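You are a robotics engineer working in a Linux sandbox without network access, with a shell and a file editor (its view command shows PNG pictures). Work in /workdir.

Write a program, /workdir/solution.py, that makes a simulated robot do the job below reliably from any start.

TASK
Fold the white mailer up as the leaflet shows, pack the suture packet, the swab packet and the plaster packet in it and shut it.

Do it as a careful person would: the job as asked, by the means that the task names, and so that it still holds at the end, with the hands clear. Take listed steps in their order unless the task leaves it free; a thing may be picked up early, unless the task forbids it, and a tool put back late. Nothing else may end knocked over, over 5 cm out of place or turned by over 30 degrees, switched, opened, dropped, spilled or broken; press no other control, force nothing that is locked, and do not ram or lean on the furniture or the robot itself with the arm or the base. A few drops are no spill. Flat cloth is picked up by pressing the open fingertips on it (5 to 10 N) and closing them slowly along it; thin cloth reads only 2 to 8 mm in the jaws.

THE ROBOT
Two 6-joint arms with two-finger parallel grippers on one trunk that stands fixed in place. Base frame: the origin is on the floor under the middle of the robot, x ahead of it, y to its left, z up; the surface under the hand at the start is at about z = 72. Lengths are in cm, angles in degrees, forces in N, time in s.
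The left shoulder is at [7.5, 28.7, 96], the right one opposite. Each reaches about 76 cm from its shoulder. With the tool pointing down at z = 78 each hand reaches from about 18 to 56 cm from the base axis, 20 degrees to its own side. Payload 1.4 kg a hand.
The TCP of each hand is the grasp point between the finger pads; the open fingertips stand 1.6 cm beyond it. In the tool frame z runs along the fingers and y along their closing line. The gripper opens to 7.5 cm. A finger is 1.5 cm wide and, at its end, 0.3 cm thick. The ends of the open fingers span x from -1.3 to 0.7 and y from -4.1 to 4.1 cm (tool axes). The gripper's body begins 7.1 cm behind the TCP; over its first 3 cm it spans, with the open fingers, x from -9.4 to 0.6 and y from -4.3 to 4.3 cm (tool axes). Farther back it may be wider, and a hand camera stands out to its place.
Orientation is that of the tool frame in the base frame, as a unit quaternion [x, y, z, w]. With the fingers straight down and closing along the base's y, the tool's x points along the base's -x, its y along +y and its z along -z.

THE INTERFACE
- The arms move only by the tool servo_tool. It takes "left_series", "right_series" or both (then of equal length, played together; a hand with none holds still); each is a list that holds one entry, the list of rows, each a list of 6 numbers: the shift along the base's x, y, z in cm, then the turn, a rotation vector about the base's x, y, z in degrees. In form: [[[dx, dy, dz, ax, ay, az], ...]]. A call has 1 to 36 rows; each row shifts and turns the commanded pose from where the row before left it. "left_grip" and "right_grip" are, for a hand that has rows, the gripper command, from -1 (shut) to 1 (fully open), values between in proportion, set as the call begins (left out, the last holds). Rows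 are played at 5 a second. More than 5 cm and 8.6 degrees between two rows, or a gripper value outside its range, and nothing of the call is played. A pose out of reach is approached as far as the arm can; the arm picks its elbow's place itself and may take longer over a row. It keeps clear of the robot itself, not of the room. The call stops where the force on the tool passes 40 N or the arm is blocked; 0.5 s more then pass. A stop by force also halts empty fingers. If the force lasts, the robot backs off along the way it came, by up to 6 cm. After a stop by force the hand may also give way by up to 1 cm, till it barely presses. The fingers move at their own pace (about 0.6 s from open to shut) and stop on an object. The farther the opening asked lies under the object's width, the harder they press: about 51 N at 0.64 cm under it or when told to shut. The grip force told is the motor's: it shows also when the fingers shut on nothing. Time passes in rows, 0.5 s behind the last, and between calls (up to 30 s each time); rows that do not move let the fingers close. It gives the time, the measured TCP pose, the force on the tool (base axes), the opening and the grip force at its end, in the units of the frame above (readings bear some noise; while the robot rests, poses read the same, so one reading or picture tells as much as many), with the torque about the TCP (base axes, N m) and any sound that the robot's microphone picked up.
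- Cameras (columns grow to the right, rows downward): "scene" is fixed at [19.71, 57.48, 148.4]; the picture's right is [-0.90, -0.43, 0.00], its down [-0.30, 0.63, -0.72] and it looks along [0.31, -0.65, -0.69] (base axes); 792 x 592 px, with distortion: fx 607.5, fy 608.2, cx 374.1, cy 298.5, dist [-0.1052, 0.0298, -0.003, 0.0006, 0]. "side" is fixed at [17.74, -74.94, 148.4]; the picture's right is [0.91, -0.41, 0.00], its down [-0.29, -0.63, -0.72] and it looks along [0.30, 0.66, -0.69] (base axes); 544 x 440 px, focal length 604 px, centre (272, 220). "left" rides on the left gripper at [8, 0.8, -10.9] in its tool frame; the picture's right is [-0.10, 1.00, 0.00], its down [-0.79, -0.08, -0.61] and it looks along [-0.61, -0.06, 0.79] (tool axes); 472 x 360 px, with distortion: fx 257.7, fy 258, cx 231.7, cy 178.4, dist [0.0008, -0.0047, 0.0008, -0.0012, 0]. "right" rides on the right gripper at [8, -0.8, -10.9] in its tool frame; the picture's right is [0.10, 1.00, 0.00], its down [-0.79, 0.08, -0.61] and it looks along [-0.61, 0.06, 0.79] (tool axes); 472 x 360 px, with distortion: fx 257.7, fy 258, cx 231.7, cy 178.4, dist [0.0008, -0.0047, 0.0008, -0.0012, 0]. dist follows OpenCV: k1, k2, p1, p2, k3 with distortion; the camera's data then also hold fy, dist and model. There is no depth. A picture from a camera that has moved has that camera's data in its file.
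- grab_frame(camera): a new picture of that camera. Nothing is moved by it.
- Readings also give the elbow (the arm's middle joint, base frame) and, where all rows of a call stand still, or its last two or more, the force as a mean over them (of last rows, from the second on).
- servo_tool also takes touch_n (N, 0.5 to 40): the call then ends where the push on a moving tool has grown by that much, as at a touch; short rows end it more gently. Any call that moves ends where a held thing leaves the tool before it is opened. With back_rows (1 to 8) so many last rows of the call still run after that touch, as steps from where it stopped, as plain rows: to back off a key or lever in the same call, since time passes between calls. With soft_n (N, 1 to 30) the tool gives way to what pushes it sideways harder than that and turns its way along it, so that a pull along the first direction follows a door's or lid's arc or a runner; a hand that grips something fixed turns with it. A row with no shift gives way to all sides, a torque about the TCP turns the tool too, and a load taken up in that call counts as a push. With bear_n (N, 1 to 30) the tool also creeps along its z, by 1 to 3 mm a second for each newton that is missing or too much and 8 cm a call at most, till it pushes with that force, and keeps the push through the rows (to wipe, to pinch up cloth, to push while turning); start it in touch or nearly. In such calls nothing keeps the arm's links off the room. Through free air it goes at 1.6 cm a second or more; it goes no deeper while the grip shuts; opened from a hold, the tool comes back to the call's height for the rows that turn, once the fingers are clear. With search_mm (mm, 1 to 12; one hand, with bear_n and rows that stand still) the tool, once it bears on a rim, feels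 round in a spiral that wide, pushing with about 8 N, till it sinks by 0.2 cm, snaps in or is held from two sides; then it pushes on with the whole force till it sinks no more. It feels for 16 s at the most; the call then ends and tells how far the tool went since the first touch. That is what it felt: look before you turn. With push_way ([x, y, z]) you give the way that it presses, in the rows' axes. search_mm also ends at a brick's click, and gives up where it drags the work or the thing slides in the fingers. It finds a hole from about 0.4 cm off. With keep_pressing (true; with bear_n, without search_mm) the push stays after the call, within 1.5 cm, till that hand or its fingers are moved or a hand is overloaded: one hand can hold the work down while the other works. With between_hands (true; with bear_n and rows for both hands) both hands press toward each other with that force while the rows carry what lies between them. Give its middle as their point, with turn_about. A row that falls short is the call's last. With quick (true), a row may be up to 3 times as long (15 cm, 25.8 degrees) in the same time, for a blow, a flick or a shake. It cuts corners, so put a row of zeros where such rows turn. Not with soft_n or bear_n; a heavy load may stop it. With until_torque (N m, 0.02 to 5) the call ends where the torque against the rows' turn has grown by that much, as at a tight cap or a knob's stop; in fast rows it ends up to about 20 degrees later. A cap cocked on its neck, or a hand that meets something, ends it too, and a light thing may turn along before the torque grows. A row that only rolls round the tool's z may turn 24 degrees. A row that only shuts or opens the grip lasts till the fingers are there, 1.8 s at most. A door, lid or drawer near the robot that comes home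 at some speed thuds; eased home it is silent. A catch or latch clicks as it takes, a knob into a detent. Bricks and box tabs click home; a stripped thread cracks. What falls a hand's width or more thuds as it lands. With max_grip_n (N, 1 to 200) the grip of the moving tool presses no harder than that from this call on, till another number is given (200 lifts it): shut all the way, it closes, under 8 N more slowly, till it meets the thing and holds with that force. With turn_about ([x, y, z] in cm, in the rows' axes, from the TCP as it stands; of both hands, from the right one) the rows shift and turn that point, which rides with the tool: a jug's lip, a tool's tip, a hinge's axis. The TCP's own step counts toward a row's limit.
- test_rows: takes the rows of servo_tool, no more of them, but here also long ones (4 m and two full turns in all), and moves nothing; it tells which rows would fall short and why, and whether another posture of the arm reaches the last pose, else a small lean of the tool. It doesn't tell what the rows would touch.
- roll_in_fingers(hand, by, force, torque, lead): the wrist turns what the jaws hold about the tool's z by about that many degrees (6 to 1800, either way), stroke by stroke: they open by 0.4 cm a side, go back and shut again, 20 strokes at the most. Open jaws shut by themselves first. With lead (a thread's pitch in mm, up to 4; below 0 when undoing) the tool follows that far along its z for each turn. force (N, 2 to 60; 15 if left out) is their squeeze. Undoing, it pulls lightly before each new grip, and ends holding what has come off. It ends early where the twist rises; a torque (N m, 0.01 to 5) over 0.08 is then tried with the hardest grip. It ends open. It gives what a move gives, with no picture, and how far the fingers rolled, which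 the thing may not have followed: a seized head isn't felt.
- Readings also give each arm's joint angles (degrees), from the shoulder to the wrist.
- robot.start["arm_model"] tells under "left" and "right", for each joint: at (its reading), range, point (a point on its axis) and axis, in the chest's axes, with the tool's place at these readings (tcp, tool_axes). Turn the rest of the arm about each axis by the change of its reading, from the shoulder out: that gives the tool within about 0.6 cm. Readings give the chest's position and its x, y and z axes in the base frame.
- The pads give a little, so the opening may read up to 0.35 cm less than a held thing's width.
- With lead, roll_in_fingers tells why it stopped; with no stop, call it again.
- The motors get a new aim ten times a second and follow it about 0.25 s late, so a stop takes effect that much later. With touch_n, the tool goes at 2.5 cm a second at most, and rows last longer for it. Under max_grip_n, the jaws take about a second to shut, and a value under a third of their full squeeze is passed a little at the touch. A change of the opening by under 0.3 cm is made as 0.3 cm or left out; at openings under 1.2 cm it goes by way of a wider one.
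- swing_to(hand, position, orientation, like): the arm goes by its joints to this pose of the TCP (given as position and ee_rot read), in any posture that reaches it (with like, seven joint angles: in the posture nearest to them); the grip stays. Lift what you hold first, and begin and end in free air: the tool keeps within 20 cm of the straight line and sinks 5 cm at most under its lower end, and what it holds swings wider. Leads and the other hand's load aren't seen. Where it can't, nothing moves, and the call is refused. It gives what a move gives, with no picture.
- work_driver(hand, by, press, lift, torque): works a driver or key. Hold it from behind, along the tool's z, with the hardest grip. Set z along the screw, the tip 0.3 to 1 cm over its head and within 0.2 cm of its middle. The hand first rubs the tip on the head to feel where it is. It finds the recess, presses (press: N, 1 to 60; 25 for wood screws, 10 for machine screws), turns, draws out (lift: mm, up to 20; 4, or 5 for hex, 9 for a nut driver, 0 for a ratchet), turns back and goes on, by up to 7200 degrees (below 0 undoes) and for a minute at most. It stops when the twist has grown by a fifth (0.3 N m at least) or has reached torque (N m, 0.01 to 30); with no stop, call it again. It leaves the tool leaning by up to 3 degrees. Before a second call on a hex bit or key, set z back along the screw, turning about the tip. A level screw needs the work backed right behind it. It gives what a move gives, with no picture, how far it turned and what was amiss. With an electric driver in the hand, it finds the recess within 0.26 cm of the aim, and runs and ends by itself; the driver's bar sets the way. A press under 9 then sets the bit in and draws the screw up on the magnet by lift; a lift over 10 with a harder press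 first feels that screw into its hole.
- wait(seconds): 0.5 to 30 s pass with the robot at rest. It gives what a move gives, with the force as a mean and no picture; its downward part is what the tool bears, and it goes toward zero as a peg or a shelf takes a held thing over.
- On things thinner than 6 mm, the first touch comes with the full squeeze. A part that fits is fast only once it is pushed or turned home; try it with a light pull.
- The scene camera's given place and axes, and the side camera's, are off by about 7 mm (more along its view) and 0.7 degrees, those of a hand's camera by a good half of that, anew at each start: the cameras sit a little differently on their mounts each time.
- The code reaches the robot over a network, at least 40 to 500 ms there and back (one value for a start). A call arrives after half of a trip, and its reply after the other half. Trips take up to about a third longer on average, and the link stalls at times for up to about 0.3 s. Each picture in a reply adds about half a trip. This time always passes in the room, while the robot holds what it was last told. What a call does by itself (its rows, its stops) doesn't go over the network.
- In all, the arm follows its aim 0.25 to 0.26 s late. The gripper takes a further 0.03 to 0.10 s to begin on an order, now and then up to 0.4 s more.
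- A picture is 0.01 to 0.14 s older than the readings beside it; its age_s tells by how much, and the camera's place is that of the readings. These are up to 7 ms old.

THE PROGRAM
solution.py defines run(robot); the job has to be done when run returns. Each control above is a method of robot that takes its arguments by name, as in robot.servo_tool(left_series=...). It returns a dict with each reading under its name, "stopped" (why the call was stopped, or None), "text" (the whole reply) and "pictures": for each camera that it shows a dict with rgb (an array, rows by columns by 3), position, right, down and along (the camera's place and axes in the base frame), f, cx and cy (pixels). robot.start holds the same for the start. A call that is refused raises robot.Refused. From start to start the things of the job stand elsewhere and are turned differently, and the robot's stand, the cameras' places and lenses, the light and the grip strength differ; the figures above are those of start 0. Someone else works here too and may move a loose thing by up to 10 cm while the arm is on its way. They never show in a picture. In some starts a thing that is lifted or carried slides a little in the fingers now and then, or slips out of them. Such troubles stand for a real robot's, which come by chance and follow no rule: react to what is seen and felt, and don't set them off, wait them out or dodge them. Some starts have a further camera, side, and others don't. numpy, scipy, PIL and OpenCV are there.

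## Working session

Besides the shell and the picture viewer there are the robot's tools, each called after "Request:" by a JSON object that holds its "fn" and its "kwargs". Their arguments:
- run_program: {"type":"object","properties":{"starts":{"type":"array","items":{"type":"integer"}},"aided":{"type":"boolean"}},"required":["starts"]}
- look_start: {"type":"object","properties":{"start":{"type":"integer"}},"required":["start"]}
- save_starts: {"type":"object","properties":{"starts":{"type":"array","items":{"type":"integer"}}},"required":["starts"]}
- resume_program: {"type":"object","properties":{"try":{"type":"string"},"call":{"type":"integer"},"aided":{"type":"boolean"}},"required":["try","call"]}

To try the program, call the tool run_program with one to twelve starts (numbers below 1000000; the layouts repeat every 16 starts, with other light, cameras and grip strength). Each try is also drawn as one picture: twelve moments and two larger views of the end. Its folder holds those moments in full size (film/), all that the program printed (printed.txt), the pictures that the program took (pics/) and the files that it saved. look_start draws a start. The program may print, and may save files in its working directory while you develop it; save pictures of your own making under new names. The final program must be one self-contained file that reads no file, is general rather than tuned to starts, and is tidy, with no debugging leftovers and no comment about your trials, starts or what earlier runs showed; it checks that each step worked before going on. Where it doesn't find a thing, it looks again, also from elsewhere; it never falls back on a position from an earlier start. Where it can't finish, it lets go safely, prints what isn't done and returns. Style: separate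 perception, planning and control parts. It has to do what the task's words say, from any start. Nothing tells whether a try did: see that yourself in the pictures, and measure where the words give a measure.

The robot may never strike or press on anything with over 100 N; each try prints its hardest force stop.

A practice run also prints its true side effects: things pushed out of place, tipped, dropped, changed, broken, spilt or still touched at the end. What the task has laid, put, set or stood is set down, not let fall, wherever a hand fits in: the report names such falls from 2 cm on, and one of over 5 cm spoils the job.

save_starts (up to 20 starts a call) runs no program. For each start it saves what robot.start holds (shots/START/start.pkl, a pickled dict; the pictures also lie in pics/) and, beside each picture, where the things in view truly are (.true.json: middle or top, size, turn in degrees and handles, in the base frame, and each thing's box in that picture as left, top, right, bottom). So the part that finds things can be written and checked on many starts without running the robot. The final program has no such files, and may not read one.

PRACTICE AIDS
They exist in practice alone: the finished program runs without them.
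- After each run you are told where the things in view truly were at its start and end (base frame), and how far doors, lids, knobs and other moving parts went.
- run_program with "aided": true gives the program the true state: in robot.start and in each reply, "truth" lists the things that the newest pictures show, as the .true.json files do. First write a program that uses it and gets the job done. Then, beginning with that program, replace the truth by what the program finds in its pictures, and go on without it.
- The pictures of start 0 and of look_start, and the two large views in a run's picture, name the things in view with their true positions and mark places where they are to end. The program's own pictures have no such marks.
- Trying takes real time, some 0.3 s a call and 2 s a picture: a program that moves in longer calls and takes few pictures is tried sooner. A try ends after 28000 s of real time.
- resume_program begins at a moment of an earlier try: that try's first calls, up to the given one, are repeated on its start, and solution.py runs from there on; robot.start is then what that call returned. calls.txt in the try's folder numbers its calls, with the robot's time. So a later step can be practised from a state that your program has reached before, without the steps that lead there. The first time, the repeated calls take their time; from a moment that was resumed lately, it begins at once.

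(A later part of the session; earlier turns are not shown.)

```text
truly, at the start (base frame, cm): white mailer middle [35.9, 0.8, 72.1], turned 35.0 degrees; suture packet middle [53.6, 23.8, 72.8], turned 65.0 degrees; white mailer inside top [35.6, 1.1, 72.3], turned 35.0 degrees; swab packet middle [40.7, 32.4, 72.8], turned -175.0 degrees; plaster packet middle [33.4, -43.9, 72.8], turned -75.0 degrees; suture hank middle [28.8, 53.1, 75.7], turned -90.0 degrees; suture hank middle [28.8, 56.1, 75.7], turned -90.0 degrees; suture hank middle [28.8, 50.1, 75.7], turned -90.0 degrees; suture hank middle [28.8, 47.1, 75.7], turned -90.0 degrees; suture hank middle [28.8, 44.1, 75.7], turned -90.0 degrees; hank block middle [28.8, 48.5, 73.4], turned -90.0 degrees; suture hank middle [28.8, 41.1, 75.7], turned -90.0 degrees; domed lid middle [43.3, 50.0, 75.5], turned -90.0 degrees; white mailer left outer wall middle [25.6, -6.3, 72.1], turned to -0.0 degrees (shut 90.0, open 0.0); white mailer left wall top middle [22.7, -8.3, 72.1], turned to -0.0 degrees (shut 90.0, open 0.0); white mailer left inner wall middle [19.9, -10.2, 72.1], turned to -0.0 degrees (shut 90.0, open 0.0)
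truly, at the end (base frame, cm): white mailer middle [42.8, 0.8, 72.1], turned -94.0 degrees; suture packet middle [44.9, 0.6, 73.1], turned -95.0 degrees; white mailer inside top [43.2, 0.7, 72.3], turned -94.0 degrees; swab packet middle [44.4, 0.9, 74.7], turned 85.0 degrees; plaster packet middle [44.0, 0.3, 76.3], turned 85.0 degrees; suture hank middle [28.8, 41.1, 75.7], turned -90.0 degrees; suture hank middle [28.8, 44.1, 75.7], turned -90.0 degrees; suture hank middle [28.8, 47.1, 75.7], turned -90.0 degrees; suture hank middle [28.8, 50.1, 75.7], turned -90.0 degrees; hank block middle [28.8, 48.5, 73.4], turned -90.0 degrees; domed lid middle [43.3, 50.0, 75.5], turned -90.0 degrees; white mailer right wall top middle [42.2, -8.2, 78.4], turned to 93.8 degrees (shut 90.0, open 0.0); white mailer left wall top middle [43.3, 9.8, 78.5], turned to 79.2 degrees (shut 90.0, open 0.0); white mailer right front ear middle [39.2, -8.0, 75.2], turned to 89.5 degrees (shut 90.0, open 0.0); white mailer right outer wall middle [42.2, -8.6, 75.3], turned to 89.6 degrees (shut 90.0, open 0.0); white mailer left front ear middle [40.3, 9.9, 75.2], turned to 89.5 degrees (shut 90.0, open 0.0)
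truly, parts that move: white mailer left outer wall turns from 90 (shut) to 0 (open) degrees: -0 at the start, -1.6 to 90.4 on the way, 89.7 at the end; white mailer left wall top turns from 90 (shut) to 0 (open) degrees: -0 at the start, -5.3 to 80.3 on the way, 79.2 at the end; white mailer left inner wall turns from 90 (shut) to 0 (open) degrees: -0 at the start, -0 to 111.3 on the way, 100.1 at the end; white mailer right lid wing turns from 90 (shut) to 0 (open) degrees: 0 at the start, -0.6 to 172 on the way, 93.5 at the end; white mailer tuck flap turns from 90 (shut) to 0 (open) degrees: -0 at the start, -0 to 126.8 on the way, 88.3 at the end; white mailer lid turns from 90 (shut) to 0 (open) degrees: -0 at the start, -19.5 to 91.3 on the way, 91.3 at the end; white mailer right back ear turns from 90 (shut) to 0 (open) degrees: 0 at the start, -2.9 to 149.6 on the way, 89.5 at the end; white mailer back wall turns from 90 (shut) to 0 (open) degrees: -0 at the start, -0.2 to 137 on the way, 91.2 at the end
moving the suture packet aside: the suture packet is not in the fingers
laying the mailer straight: stopped in row 16 (left hand): the arm was blocked (hand on something outside); the commanded pose is now the measured one
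laying the mailer straight: stopped in row 4 (left hand): the arm was blocked; the commanded pose is now the measured one
locking a side wall: stopped in row 5 (right hand): the force on the tool passed its limit at 44 N (the readings are from after the stop); the commanded pose is now the measured one
DONE

start 47: the program ran to its end; ended at 329 s after 171 calls; force stops 0; side effects: none; picture: runs/053_start47/film.png
truly, at the start (base frame, cm): white mailer middle [34.0, 6.9, 72.1], turned -90.0 degrees; suture packet middle [25.6, 37.1, 72.8], turned -93.0 degrees; white mailer inside top [34.4, 6.9, 72.3], turned -90.0 degrees; swab packet middle [53.2, 36.1, 72.8], turned 165.0 degrees; plaster packet middle [35.8, -24.4, 72.8], turned 148.0 degrees; white mailer right front ear middle [25.6, -4.5, 72.1], turned to -0.0 degrees (shut 90.0, open 0.0); white mailer front wall middle [25.5, 6.9, 72.1], turned to 0.0 degrees (shut 90.0, open 0.0); white mailer right outer wall middle [34.0, -5.6, 72.1], turned to -0.0 degrees (shut 90.0, open 0.0); white mailer right wall top middle [34.0, -9.1, 72.1], turned to 0.0 degrees (shut 90.0, open 0.0); white mailer right inner wall middle [34.0, -12.5, 72.1], turned to 0.0 degrees (shut 90.0, open 0.0); white mailer right back ear middle [42.4, -4.4, 72.1], turned to 0.0 degrees (shut 90.0, open 0.0); white mailer back wall middle [42.5, 7.0, 72.1], turned to -0.0 degrees (shut 90.0, open 0.0); white mailer left front ear middle [25.5, 18.3, 72.1], turned to -0.0 degrees (shut 90.0, open 0.0); white mailer left wall top middle [33.9, 22.9, 72.1], turned to 0.0 degrees (shut 90.0, open 0.0); white mailer left inner wall middle [33.9, 26.3, 72.1], turned to 0.0 degrees (shut 90.0, open 0.0);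 white mailer left outer wall middle [33.9, 19.4, 72.1], turned to -0.0 degrees (shut 90.0, open 0.0)
truly, at the end (base frame, cm): white mailer middle [34.0, 6.9, 72.2], turned -90.0 degrees; suture packet middle [25.6, 37.1, 72.8], turned -93.0 degrees; white mailer inside top [34.4, 6.9, 72.3], turned -90.0 degrees; swab packet middle [53.2, 36.1, 72.8], turned 165.0 degrees; white mailer left front ear middle [25.5, 18.3, 72.1], turned to -0.0 degrees (shut 90.0, open 0.0); white mailer front wall middle [25.5, 6.9, 72.2], turned to 0.0 degrees (shut 90.0, open 0.0); white mailer left outer wall middle [33.9, 19.4, 72.2], turned to 0.0 degrees (shut 90.0, open 0.0); white mailer left wall top middle [33.9, 22.9, 72.2], turned to 0.0 degrees (shut 90.0, open 0.0); white mailer left inner wall middle [33.9, 26.3, 72.2], turned to 0.0 degrees (shut 90.0, open 0.0); white mailer right front ear middle [25.6, -4.5, 72.2], turned to -0.0 degrees (shut 90.0, open 0.0); white mailer left back ear middle [42.4, 18.3, 72.2], turned to 0.0 degrees (shut 90.0, open 0.0); white mailer back wall middle [42.5, 7.0, 72.2], turned to -0.0 degrees (shut 90.0, open 0.0); white mailer right outer wall middle [34.0, -5.6, 72.2], turned to -0.0 degrees (shut 90.0, open 0.0); white mailer right inner wall middle [34.0, -12.5, 72.2], turned to 0.0 degrees (shut 90.0, open 0.0); white mailer right wall top middle [34.0, -9.1, 72.2], turned to 0.0 degrees (shut 90.0, open 0.0); white mailer right back ear middle [42.4, -4.4, 72.2], turned to 0.0 degrees (shut 90.0, open 0.0)
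truly, parts that move: white mailer right front ear turns from 90 (shut) to 0 (open) degrees: -0 at the start, -0 to -0 on the way, -0 at the end; white mailer front wall turns from 90 (shut) to 0 (open) degrees: 0 at the start, 0 to 0 on the way, 0 at the end; white mailer right outer wall turns from 90 (shut) to 0 (open) degrees: -0 at the start, -0 to -0 on the way, -0 at the end; white mailer right wall top turns from 90 (shut) to 0 (open) degrees: 0 at the start, 0 to 0 on the way, 0 at the end; white mailer right inner wall turns from 90 (shut) to 0 (open) degrees: 0 at the start, 0 to 0 on the way, 0 at the end; white mailer right back ear turns from 90 (shut) to 0 (open) degrees: 0 at the start, 0 to 0 on the way, 0 at the end; white mailer back wall turns from 90 (shut) to 0 (open) degrees: -0 at the start, -0 to -0 on the way, -0 at the end; white mailer left front ear turns from 90 (shut) to 0 (open) degrees: -0 at the start, -0 to -0 on the way, -0 at the end
laying the mailer straight: a hand fell short of its pose
laying the mailer straight: a hand fell short of its pose
laying the mailer straight: a hand fell short of its pose
laying the mailer straight: a hand fell short of its pose
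laying the mailer straight: a hand fell short of its pose
laying the mailer straight: a hand fell short of its pose
laying the mailer straight: a hand fell short of its pose
laying the mailer straight: a hand fell short of its pose
laying the mailer straight: a hand fell short of its pose
laying the mailer straight: a hand fell short of its pose
laying the mailer straight: a hand fell short of its pose
GAVE UP laying the mailer straight
```

```bash
cd /workdir
cat > dev/lg.sh <<'E'
#!/bin/bash
# lg.sh run first last [filter-out regex]
sed -n "/^$2 /,/^$3 /p" /workdir/runs/$1/log.txt | grep -v "_spy\|look<\|stand_by${4:+\|$4}" | sed -E 's/ stops so far.*//; s/box ([0-9.]+) ([-0-9.]+) /\1,\2,/; s/follow<//; s/_side_wall//g; s/ \|  \|/ |/; s/ t[0-9]+ / /; s/stopped:stopped in row/STOP/; s/ \((right|left) hand\): the//; s/\[ +/[/g; s/  +/ /g' | cut -c1-${W:-125}
E
chmod +x dev/lg.sh; for s in 33 34 35 36 37 38 39 40 43 45 46; do echo "$s: $(grep 'MARK locking\|MARK raising a side\|TROUBLE' runs/053_start$s/log.txt | sed -E 's/ MARK locking.*/L/; s/ MARK raising.*/R/; s/ TROUBLE.*/!/' | tr '\n' ' ')"; done; cat tmp/t9.out | cut -c1-150
```

```text
33: 243L 243R 294! 298L 356L 356R 391! 395L 
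34: 229L 229R 254! 263L 286R 343! 347L 368! 380L 384! 400! 416! 432! 448! 464! 480! 
35: 204L 204R 256! 260L 316L 316R 370! 380L 427! 431L 
36: 82! 93! 105! 116! 129! 144! 160! 176! 193! 335L 335R 383! 387L 418! 422L 453! 457L 488! 492L 523! 527L 558! 
37: 217L 217R 263! 267L 300R 346! 350L 350! 354! 358! 362! 366! 370! 374! 378! 382! 386! 390! 394! 
38: 184! 285L 285R 350! 354L 391! 395L 436! 440L 477! 481L 512! 516L 566L 589R 641! 645L 
39: 230L 230R 262! 274L 278! 294! 310! 326! 342! 358! 374! 390! 406! 422! 438! 454! 
40: 253L 253R 299! 303L 334! 338L 369! 373L 419L 419R 
43: 70! 253L 253R 330L 349R 535! 543! 554! 565! 576! 587! 598! 609! 620! 631! 642! 
45: 227L 227R 279! 283L 352! 356L 397! 401L 432! 436L 467! 471L 527! 
46: 59! 99! 138! 280L 280R 337! 341L 437L 437R 
16 301 LR 3.8s 0.87/572 d -0.22 -0.01 0.6 mv 0.2 3 | lfe79-4
17 373 LR 5.4s 0.89/607 d -0.10 0.00 0.1 mv 0.4 2 | 
17 409 LR 5.7s 0.84/621 d -0.05 -0.12 0.3 mv 0.5 1 | lbe80-6 liw66+72
18 285 LR 8.2s 0.83/715 d 0.06 0.05 -0.6 mv 0.2 -1 | bw88-11? row51+3 riw66-71
18 294 R 1.2s 0.73/282 d 0.09 -0.02 0.0 mv 0.3 1 | bw89+15 lbe78-16
24 340 LR 6.1s 0.88/597 d -0.15 -0.00 -0.4 mv 0.3 2 | 
24 594 LR 3.2s 0.74/701 d 0.00 0.24 -0.5 mv 0.2 -0 | bw84+6? l-1+16?
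25 171 R 0.9s 0.96/330 d 0.09 0.16 -0.3 mv 0.7 1 | riw23+30
27 204 L 0.8s 0.76/427 d 0.00 -0.08 0.2 mv 0.0 0 | bw62+18 lbe76-3
27 320 L 4.3s 0.65/244 d 0.03 0.37 0.2 mv 0.0 0 | fw82+10 l-0+23 low33-5?
27 372 LR 18.7s 0.74/600 d -0.01 -0.08 0.1 mv 0.1 -0 | bw82+10? l-0+14? lfe80-14 lbe80-5 liw67+4 rlw0-4
27 428 LR 50.9s 0.62/737 d 0.13 0.17 1.4 mv 0.2 0 | bw82+11? l-0+17? tf-0+5 lfe80-10 lbe80+9 liw70+3 rlw0-6
28 92 LR 4.1s 0.80/748 d -0.04 0.05 0.4 mv 0.5 1 | fw21+30
28 358 LR 6.0s 0.81/653 d -0.05 0.01 1.0 mv 0.3 0 | 
29 150 R 2.1s 0.88/358 d 0.09 0.14 -0.7 mv 0.4 0 | riw22+38
29 329 L 5.1s 0.74/270 d 0.01 0.25 -0.5 mv 0.4 -0 | bw82+8 l-1+24 low34-4?
29 444 LR 14.1s 0.73/538 d 0.01 -0.79 -0.5 mv 0.4 -1 | fw82+9? bw82+8? l-1+16 lfe80+12 lbe80-10 low51-6 liw68+5 llw0-3
30 373 LR 5.4s 0.82/582 d -0.13 0.04 0.0 mv 0.4 1 | 
30 438 LR 8.2s 0.73/543 d 0.03 -0.11 0.1 mv 0.1 0 | bw82+9? l-1+21? lfe80+10 lbe80-5 rlw0+5
30 569 LR 30.4s 0.76/782 d 0.04 0.08 0.4 mv 0.3 0 | 
30 611 LR 106.2s 0.58/872 d -0.01 0.12 0.8 mv 0.1 1 | bw82+10? l-1+16? llw0-4
```

```bash
cd /workdir && dev/lg.sh 053_start33 243 356 'back_off\|unpin\|pin<\|swing'
```

```text
243 SEEN 2v 1.5s 0.91/753 d 0.07 0.08 -0.0 
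243 MARK locking a side wall
243 MARK raising a side wall
245 approach 41.1,0.1,-0 | l [-1.1 3.6 1.8] F[0 1 -1] op0.0
246 pin 41.1,0.1,-0 | l [-1.1 3.7 0.1] F[1 -1 -21] op0.0
248 approach 41.1,0.1,-0 | r [-1.3 24.8 2.3] F[2 1 -3] op3.3
249 lift 41.1,0.1,-0 | Rout=3 Rtop=2 Rin=24 | r [-1.8 18.4 1.3] F[0 -2 -2] op3.3
250 lift 41.1,0.1,-0 | Rout=9 Rtop=6 Rin=31 | r [-1.7 18. 3.2] F[-2 0 0] op0.3 g13
251 lift 41.1,0.1,-0 | Rout=63 Rin=26 | r [-1.6 12.3 9.1] F[3 -4 -1] op0.3 g12
252 lift 41.1,0.1,-0 | Rout=32 Rtop=2 Rin=21 | r [-1.7 17.4 6.8] F[0 1 -2] op4.0
253 lift 41.1,0.1,-0 | Rout=28 | r [-1.2 21.1 11.2] F[0 1 3] op4.0
258 SEEN 2v 5.5s 0.85/914 d 0.11 0.04 0.0 Rout28+4 
261 approach 41.1,0.1,-0 | l [0.8 9.5 8. ] F[4 -1 -2] op7.5
262 press_ears 41.1,0.1,-0 | front=78 back=52 Lbe=76 | l [1.7 9.7 6. ] F[0 -1 -11] op7.5
263 draw 41.2,0.1,-0 T4 | l [2.5 9.7 5.7] F[-3 -3 -18] op5.6 g2
264 draw 41.2,0.1,-0 | back=56 | l [2.7 9.8 5.8] F[-1 -3 -20] op4.1 g2
265 draw 41.2,0.1,-0 | back=60 lid=-1 | l [3.1 9.6 6. ] F[0 -5 -22] op2.1 g2
266 SEEN 1v 1.4s 0.82/457 d -0.02 0.06 0.3 
267 lift_off_ears 42.3,-0.1,-1 | back=78 Lbe=78 | l [1.8 10. 8.9] F[0 0 2] op2.0
268 SEEN 1v 1.5s 0.85/421 d 0.08 -0.03 -0.4 
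269 approach 42.3,-0.1,-1 | l [0. 9.7 7.6] F[-3 0 1] op7.5
270 press_ears 42.3,-0.1,-1 | l [-0.9 9.5 6.2] F[1 -2 -15] op7.5
271 draw 42.3,-0.1,-1 | front=81 | l [-0.9 9.4 6.1] F[6 -3 -25] op6.5
272 draw 42.4,-0.1,-1 | front=87 back=80 | l [-0.9 9.3 6. ] F[4 -4 -25] op5.6
273 draw 42.4,-0.1,-1 | front=92 | l [-0.9 9.4 5.9] F[2 -5 -23] op4.5
274 SEEN 1v 2.1s 0.68/427 d -0.00 -0.00 -0.2 
275 draw 42.4,-0.1,-1 | back=85 | l [-1.3 9.3 5.7] F[2 -1 -22] op4.1
276 SEEN 1v 2.1s 0.66/402 d 0.01 -0.09 -0.6 
277 draw 42.4,-0.1,-1 | front=88 back=87 | l [-1.5 9.3 5.6] F[3 -2 -21] op4.1
278 SEEN 1v 2.3s 0.67/388 d 0.11 -0.02 -0.8 
280 approach 42.4,-0.1,-1 | Lfe=77 Rout=11 | r [-1.5 19.4 6.2] F[2 0 -2] op3.2
281 roll 42.6,0.0,-0 | Rfe=90 Rbe=90 Rout=90 Rtop=-5 Rin=-26 | r [-1.4 9.5 7.1] F[6 -11 -11] op3.2
282 press_ridge 42.7,0.1,-0 | Rout=88 Rtop=-14 Rin=-41 | r [-1.7 10.1 3.9] F[3 -3 -15] op3.3 g4
283 press_ridge 42.7,0.1,-0 | Rtop=-16 | r [-2.3 10. 3.4] F[2 -3 -27] op3.4 g10
284 press_ridge 43.0,0.2,2 | Lbe=82 Rout=90 Rtop=4 Rin=-11 | r [-1.7 9.4 5.1] F[7 -8 -15] op3.2
285 seat 43.0,0.2,2 | Rtop=6 Rin=26 | r [-1.1 7.9 5.1] F[11 -3 -22] op3.3 g3
286 stroke 43.1,0.3,2 | Rtop=3 Rin=16 | r [-1.2 8.4 5.9] F[2 -1 -5] op1.9 g2 STOP 2 force on the tool passed its limit at 40 
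291 lift_off_ears 42.7,0.2,-0 | front=77 back=78 | l [-1.9 9.5 8.6] F[-1 0 3] op4.2
292 let_go_of_ears 42.7,0.2,-0 | l [-1.9 13.9 10.4] F[0 1 2] op4.2
294 TROUBLE stopped in row 2 force on the tool passed its limit at 40 N (the readings are from after the stop); the commanded
298 SEEN 2v 8.7s 0.88/680 d 0.08 -0.10 -0.4 Rin5+187 WRONG 
298 MARK locking a side wall
298 MARK laying the mailer straight
301 approach 42.7,0.2,-0 | l [-6.4 4. 4.8] F[3 -3 -1] op5.1
302 grip<slide 43.1,0.1,-1 | l [-6.7 3.9 4.8] F[3 -3 0] op0.3 g26
303 slide 41.9,0.1,-1 | front=75 back=75 | l [-6.8 3.8 4.7] F[-2 0 -4] op0.3 g26
304 grip<slide 41.9,0.1,-1 | l [-6.9 3.8 4.6] F[0 0 0] op5.1
305 slide 41.9,0.1,-1 | l [-6.7 3.7 12.8] F[1 0 2] op5.1
308 SEEN 2v 1.6s 0.93/668 d -0.01 -0.01 0.5 Rin4-4 
311 approach 41.9,0.1,-1 | l [-0. 9.4 8.2] F[4 0 -1] op7.5
312 press_ears 41.9,0.1,-0 | back=72 | l [0.4 9.5 6.3] F[1 -1 -13] op7.5
313 draw 41.9,0.1,-0 | front=77 back=69 | l [1.2 9.4 6.2] F[3 -2 -19] op6.3
314 draw 41.9,0.1,-1 | back=73 | l [1.1 9.4 6.1] F[3 -3 -20] op5.1
315 draw 41.9,0.1,-1 | back=77 | l [1.1 9.4 6.1] F[4 -3 -22] op4.1
316 SEEN 1v 1.4s 0.86/262 d 0.13 0.06 0.4 Rin4-4 
317 lift_off_ears 42.0,0.0,-1 | l [1.1 9.7 8.8] F[0 1 2] op4.1
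318 SEEN 1v 1.5s 0.93/258 d -0.03 0.15 0.4 Rin4-4 
319 approach 42.0,0.0,-1 | l [-0.2 9.8 7.5] F[-2 0 0] op7.3
320 press_ears 42.0,0.0,-1 | l [-0.8 9.5 6.2] F[1 -2 -15] op7.3
321 draw 42.0,0.0,-1 | front=83 | l [-0.7 9.5 6.2] F[2 -2 -24] op6.3
322 draw 42.0,0.0,-1 | front=89 back=83 | l [-0.7 9.5 6. ] F[3 -1 -22] op5.2
323 draw 42.0,0.0,-1 | front=93 back=86 Lfe=78 Lout=0 | l [-0.6 9.4 5.9] F[3 -3 -24] op4.5
324 SEEN 1v 2.6s 0.70/405 d -0.01 0.12 0.5 Rin4-4 
325 draw 42.0,0.0,-1 | front=89 back=90 | l [-1. 9.5 5.8] F[3 -1 -21] op4.4
326 SEEN 1v 1.4s 0.80/263 d -0.00 0.06 0.5 Rin4-5 
328 approach 42.0,0.0,-1 | Rout=46 | r [-1.3 17.9 7.7] F[2 -1 -2] op3.2
329 roll 42.0,0.0,-1 | Rfe=90 Rbe=90 Rout=90 Rtop=25 Rin=26 | r [-1.1 9.6 5.6] F[3 -6 -4] op3.2
330 press_ridge 42.0,0.0,-1 | Rout=87 Rtop=91 Rin=31 | r [-1.2 9.7 3.5] F[1 0 -11] op3.3 g4
331 press_ridge 42.0,0.0,-1 | Rtop=98 Rin=26 | r [-1.8 9.5 2.9] F[0 0 -26] op3.4 g10
332 press_ridge 42.0,0.0,-1 | Rin=35 | r [-1. 9.5 3.4] F[2 -3 -2] op3.2 g1
333 seat 42.0,0.0,-1 | Rin=55 | r [-0.3 7.8 2.6] F[2 -3 -4] op3.2 g1
334 stroke 42.0,0.0,-1 | Rout=90 Rtop=87 Rin=77 | r [-0.3 8.3 2.6] F[-2 1 -5] op2.1 g12
335 stroke 42.0,0.0,-1 | Rtop=76 Rin=94 | r [-0.3 8.5 2.6] F[-3 2 -1] op1.7 g13
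336 grip<squeeze 42.0,0.0,-1 | r [-0.3 8.5 2.6] F[-2 1 0] op1.7 g12
337 grip<squeeze 42.0,0.0,-1 | Rin=105 | r [-0.4 8.9 2.6] F[-3 2 1] op0.9 g9
338 grip<squeeze 42.0,0.0,-1 | Rtop=79 Rin=100 | r [-0.7 8.8 2.4] F[-1 2 0] op1.5
339 grip<squeeze 42.0,0.0,-1 | r [-0.8 8.9 2.4] F[-2 2 0] op0.9 g31 heard:click, click
340 grip<squeeze 42.0,0.0,-1 | r [-0.8 8.9 2.4] F[0 2 0] op1.6
341 grip<squeeze 42.0,0.0,-1 | Rtop=81 | r [-0.8 8.9 2.4] F[0 0 -3] op0.9 g51 STOP 3 held thing left the tool; the commanded 
342 grip<squeeze 42.0,0.0,-1 | l [-0.9 9.4 5.8] F[1 -3 -22] op4.2
343 grip<squeeze 42.0,0.0,-1 | r [-0.8 8.9 2.4] F[-1 2 0] op0.9 g51
344 stroke 42.0,0.0,-1 | r [-1.2 9.2 1.7] F[1 -1 -30] op0.9 g51
345 stroke 42.0,0.0,-1 | r [-0.8 8.9 2.3] F[0 1 -7] op0.9 g51
346 seat 42.0,-0.1,-1 | Rin=98 | r [-1.6 8.6 2.5] F[0 -1 2] op3.5
347 seat 42.0,-0.1,-1 | r [-1.7 8.4 2.6] F[0 -2 1] op5.5
348 seat 42.0,-0.1,-1 | r [-1.6 8.2 2.7] F[1 -2 1] op7.5
349 seat 42.0,-0.1,-1 | r [-1.3 13.8 14.1] F[-2 2 0] op7.5
351 lift_off_ears 42.0,-0.1,-1 | l [-1.1 9.6 8.5] F[-2 1 2] op4.4
352 let_go_of_ears 42.0,-0.1,-1 | l [-2.1 14.4 10.4] F[0 2 3] op4.4
```

```bash
cd /workdir && sed -n '335,344p' runs/053_start33/calls.txt | cut -c1-200; for s in 33 34 35 38 40 43 45 46; do echo "$s: $(grep 'squeeze\|stroke' runs/053_start$s/log.txt | sed -E 's/^([0-9]+) t[0-9]+ (grip|follow)<([a-z]{3})[^|]*\|([^|]*)\| ([lr]) \[[^]]* ([-0-9.]+) *\] F\[[^]]* *(-?[0-9]+)\] op([0-9.]+)( g[0-9]+)?/\1\3 \4 z\6 F\7 o\8\9/; s/ stops so far.*//; s/stopped:.*(force|left the tool).*one/ STOP\1/; s/[LR]in=[0-9]+//; s/[LR]top=/t/; s/heard:click, click/CC/' | grep ' g[0-9]\|CC' | grep -v 'o1\.[3-9]\|o2\.' | sed -E 's/ +/ /g; s/ z[-0-9.]+//; s/ o0\.[0-9]//' | head -24 | tr '\n' ';')"; done
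```

```text
335 944.0 s servo_tool
336 945.2 s servo_tool
337 947.2 s servo_tool
338 948.5 s servo_tool
339 950.7 s servo_tool
340 952.0 s servo_tool
341 954.0 s servo_tool
342 955.4 s servo_tool
343 956.9 s servo_tool
344 959.1 s servo_tool
33: 337squ F1 g9;339squ F0 g31 CC;341squ t81 F3 g51 STOPleft the tool;343squ F0 g51;344str F0 g51;345str F7 g51;385squ F0 g21 STOPforce;
34: 330squ F5 g2;332squ F6 g9;334squ F5 g10;335str F9 g8 STOPforce;
35: 291squ F0 g9;293squ t73 F1 g27;295squ F0 g52;296str F0 g52;297str F5 g52;301squ t81 F1 g11 CC;303squ F1 g14;304str F0 g15;305str Lfe=80 F3 g14;347squ F0 g24;349squ F2 g4;351squ t71 F0 g21;352str t77 F8 g22;353str F6 g22;357squ F0 g32;359squ F4 g52 STOPleft the tool;361squ F5 g52;363squ F3 g2;364str front=84 F6 g2 left hand out of reach, approached as far as the arm can:row 5 (row 5: the arm would meet the robot's body; short by 0.3 cm and 1.0 degrees);406squ t71 F1 g8;408squ t69 F1 g32;410squ F2 o1.0 g3 STOPleft the tool;412squ F4 g52;413str F6 g52;
38: 335squ Rout=90 F3 g3;337squ F4 g8;341squ F2 g2;539squ t70 F0 g25;541squ t76 F2 g6 STOPleft the tool;543squ back=87 F0 g5;545squ F0 g34;546str t78 F0 g35;547str F8 g34;551squ F0 g10 CC;553squ F0 g15;554str t81 F0 g16;555str F5 g15;618squ F0 g9;620squ F0 g36;622squ F0 o1.0 g1 STOPleft the tool;624squ F1 g57;626squ F4 g57;627str F8 g57;628str F4 g57;632squ t71 F0 g9;634squ F1 g15;635str front=86 t79 F0 g18 left hand out of reach, approached as far as the arm can:row 5 (row 5: the arm would meet the robot's body; short by 0.4 cm and 1.0 degrees);
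40: 404squ F1 g8;406squ t71 F0 g13;407str t80 F0 g14 CC;408str F9 g13;448squ F0 g8;450squ F0 g32;452squ front=87 t71 F2 g52 STOPleft the tool;454squ F2 g52;456squ F2 g52;457str F6 g52;458str F4 g52;462squ t71 F0 g11;464squ F0 g32;466squ F0 g10;467str t78 F5 g9;468str F7 g9;
43: 305squ F1 o1.0 g8;307squ F3 g52 STOPleft the tool;309squ F1 g52;310str F8 g52;311str F3 g52;315squ F1 g11;317squ F0 g15;318str t81 F6 g15 CC;319str F4 g15;378squ t69 F1 g11;379str t81 F8 g13 CC;380str F0 g11;
45: 271str F5 o1.2 g6 STOPforce;516squ t76 F0 g23;518squ t83 F0 g12 CC;519str Lfe=72 Lbe=70 F5 o1.0 g2 STOPforce;
46: 324squ F4 g2;326squ F6 g2;328squ F4 g3;329str Lfe=81 F9 g1 STOPforce;372squ F1 g26;374squ t69 F1 o1.0 g8;376squ Lfe=81 F0 g5;377str F3 g4;378str F4 g4;382squ F0 g21;384squ F0 g8;386squ F0 g34;387str F8 g34;388str F4 g33;400squ F0 g18;402squ F2 g5 STOPleft the tool;404squ F0 g5;406squ F1 g26;407str F7 g26;408str t72 F3 g26;412squ F0 g31;414squ F1 g52 STOPleft the tool;416squ F1 g52;418squ F2 g3;
```

```bash
cd /workdir && dev/lg.sh 053_start36 352 383 'back_off\|unpin\|pin<\|swing\|approach\|let_go'; echo; dev/lg.sh 053_start40 268 299 'back_off\|unpin\|pin<\|swing\|approach\|let_go' | tail -18;  echo; dev/lg.sh 053_start40 373 390 'back_off\|unpin\|pin<\|swing\|approach\|let_go'
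```

```text
354 press_ears 41.2,-0.2,-0 | front=76 back=53 | l [0.9 9.7 6.1] F[2 0 -12] op7.5
355 draw 41.3,-0.2,1 | back=56 | l [1.4 9.5 5.9] F[-1 -2 -20] op5.6 g1
356 draw 41.3,-0.3,-0 | back=61 | l [1.3 9.6 5.9] F[2 -2 -23] op3.9
357 draw 41.9,-0.4,1 | front=80 back=91 Lbe=80 | l [-0.6 9.5 5.3] F[2 -3 -21] op2.2
358 SEEN 1v 3.3s 0.70/341 d -0.00 -0.03 0.5 Rin21+5 
359 draw 41.9,-0.4,1 | front=78 | l [-0.6 9.6 4.8] F[-1 -1 -15] op1.7 g2
360 SEEN 1v 3.5s 0.67/308 d 0.13 -0.23 0.4 
361 lift_off_ears 41.9,-0.4,1 | back=77 Lbe=77 | l [-0.4 9.8 8.7] F[-1 0 3] op1.6
362 SEEN 1v 1.4s 0.78/345 d 0.04 -0.00 0.6 Rin21+10 
364 press_ears 41.9,-0.4,1 | l [-0.2 9.6 6.2] F[3 -1 -11] op7.3
365 draw 41.9,-0.4,1 | back=79 | l [-0.2 9.5 6.2] F[4 -5 -21] op6.4
366 draw 41.9,-0.4,1 | back=84 | l [-0.2 9.4 6.1] F[6 -6 -22] op5.4
367 draw 42.1,-0.4,1 | back=91 | l [-0.5 9.4 5.9] F[4 -4 -22] op4.5
368 SEEN 1v 1.4s 0.74/332 d -0.02 0.01 0.2 
369 lift_off_ears 42.0,-0.4,1 | back=77 | l [-0.3 9.6 8.8] F[-3 0 2] op4.5
370 SEEN 1v 1.3s 0.84/314 d 0.06 -0.06 0.3 Rin21+11 
372 press_ears 42.0,-0.4,1 | l [0.1 9.5 6.2] F[1 -1 -12] op7.4
373 draw 42.0,-0.4,1 | l [0.2 9.4 6.1] F[3 -5 -20] op6.5
374 draw 42.0,-0.4,1 | back=82 | l [0.3 9.3 6.1] F[4 -4 -21] op5.4
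375 draw 42.0,-0.4,1 | back=91 lid=-1 Lwing=-2 | l [-0.1 9.3 5.9] F[4 -5 -23] op4.4
376 SEEN 1v 1.7s 0.71/322 d 0.11 -0.04 0.3 Rin21+11 
377 lift_off_ears 42.0,-0.4,1 | back=77 | l [-0.4 9.5 8.7] F[-2 0 3] op4.4
378 SEEN 1v 2.5s 0.80/374 d 0.02 -0.17 0.3 Rin21+14 
380 lift_off_ears 42.0,-0.4,1 | l [-0.7 9.6 8.6] F[-3 1 2] op4.4

276 SEEN 1v 2.6s 0.63/306 d -0.19 0.13 0.2 back92-5 
277 lift_off_ears 41.9,0.0,-0 | back=77 Rin=19 | l [-0.5 9.6 8.7] F[-2 0 2] op1.9
278 SEEN 1v 1.3s 0.83/312 d -0.10 0.16 -0.2 Rin21+7 
280 press_ears 41.9,0.0,-0 | back=74 | l [-0.4 9.5 6.3] F[2 -1 -16] op7.5
281 draw 41.9,0.0,-0 | front=83 | l [-0.1 9.4 6.3] F[3 -3 -22] op6.5
282 draw 41.9,0.0,-0 | front=78 back=79 | l [-0.1 9.4 6.2] F[4 -3 -22] op5.5
283 draw 41.9,0.0,-0 | back=86 | l [-0.2 9.3 6. ] F[3 -3 -24] op4.4
284 SEEN 1v 2.1s 0.66/335 d -0.10 0.15 -0.3 Rin21+9 
285 lift_off_ears 41.9,0.0,-0 | back=76 | l [-0.4 9.4 8.6] F[-1 0 2] op4.5
286 SEEN 1v 1.3s 0.85/312 d -0.05 0.17 -0.3 Rin21+8 
288 press_ears 41.9,0.0,-0 | back=73 | l [0.3 9.9 6.3] F[-1 1 -11] op7.4
289 draw 41.9,0.0,-0 | back=70 | l [1.1 9.7 6.2] F[1 -1 -18] op6.5
290 draw 41.9,0.0,-0 | back=73 | l [1.2 9.7 6.2] F[1 -3 -20] op5.3
291 draw 41.9,0.0,-0 | back=77 | l [1.2 9.6 6.2] F[3 -3 -23] op4.4
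292 SEEN 1v 1.2s 0.75/334 d -0.03 0.18 -0.3 Rin21+9 
293 lift_off_ears 41.9,0.0,-0 | l [1.2 9.9 8.7] F[0 0 2] op4.1
294 SEEN 1v 1.1s 0.82/315 d -0.08 0.14 -0.3 Rin21+8 
296 lift_off_ears 41.9,0.0,-0 | l [1.3 10. 8.9] F[0 1 2] op4.1

373 SEEN 2v 1.5s 0.89/678 d 0.02 -0.04 -0.0 
373 MARK locking a side wall
377 press_ears 42.0,-0.1,-0 | back=71 | l [0.9 9.4 6.2] F[0 -2 -11] op7.5
378 draw 42.0,-0.1,-0 | l [1.5 9.3 6.2] F[2 -1 -18] op6.3
379 draw 42.0,-0.2,-0 | l [1.8 9.3 6.1] F[3 -2 -18] op5.5
380 draw 42.0,-0.2,-0 | back=75 | l [1.9 9.3 6.2] F[2 -2 -21] op4.3
381 SEEN 1v 1.5s 0.79/340 d 0.04 -0.01 0.1 
382 lift_off_ears 42.0,-0.2,-0 | l [2.3 9.6 8.9] F[-2 0 2] op4.3
383 SEEN 1v 1.5s 0.82/343 d -0.09 -0.01 0.2 
385 press_ears 42.1,-0.1,-0 | l [-0.6 9.3 6.4] F[-2 -2 -15] op7.5
386 draw 42.1,-0.1,-0 | front=80 back=79 | l [-0.7 9.2 6.4] F[0 -2 -21] op6.5
387 draw 42.1,-0.1,-0 | front=86 back=84 | l [-0.7 9.1 6.2] F[1 -2 -21] op5.2
388 draw 42.1,-0.1,-0 | front=91 back=87 | l [-0.7 9.2 5.9] F[0 0 -21] op4.2
389 SEEN 1v 3.0s 0.58/390 d 0.07 0.03 -0.4 front91+4 
390 draw 42.1,-0.1,-0 | front=86 back=90 | l [-1.1 9.2 5.9] F[3 -2 -20] op4.4
```

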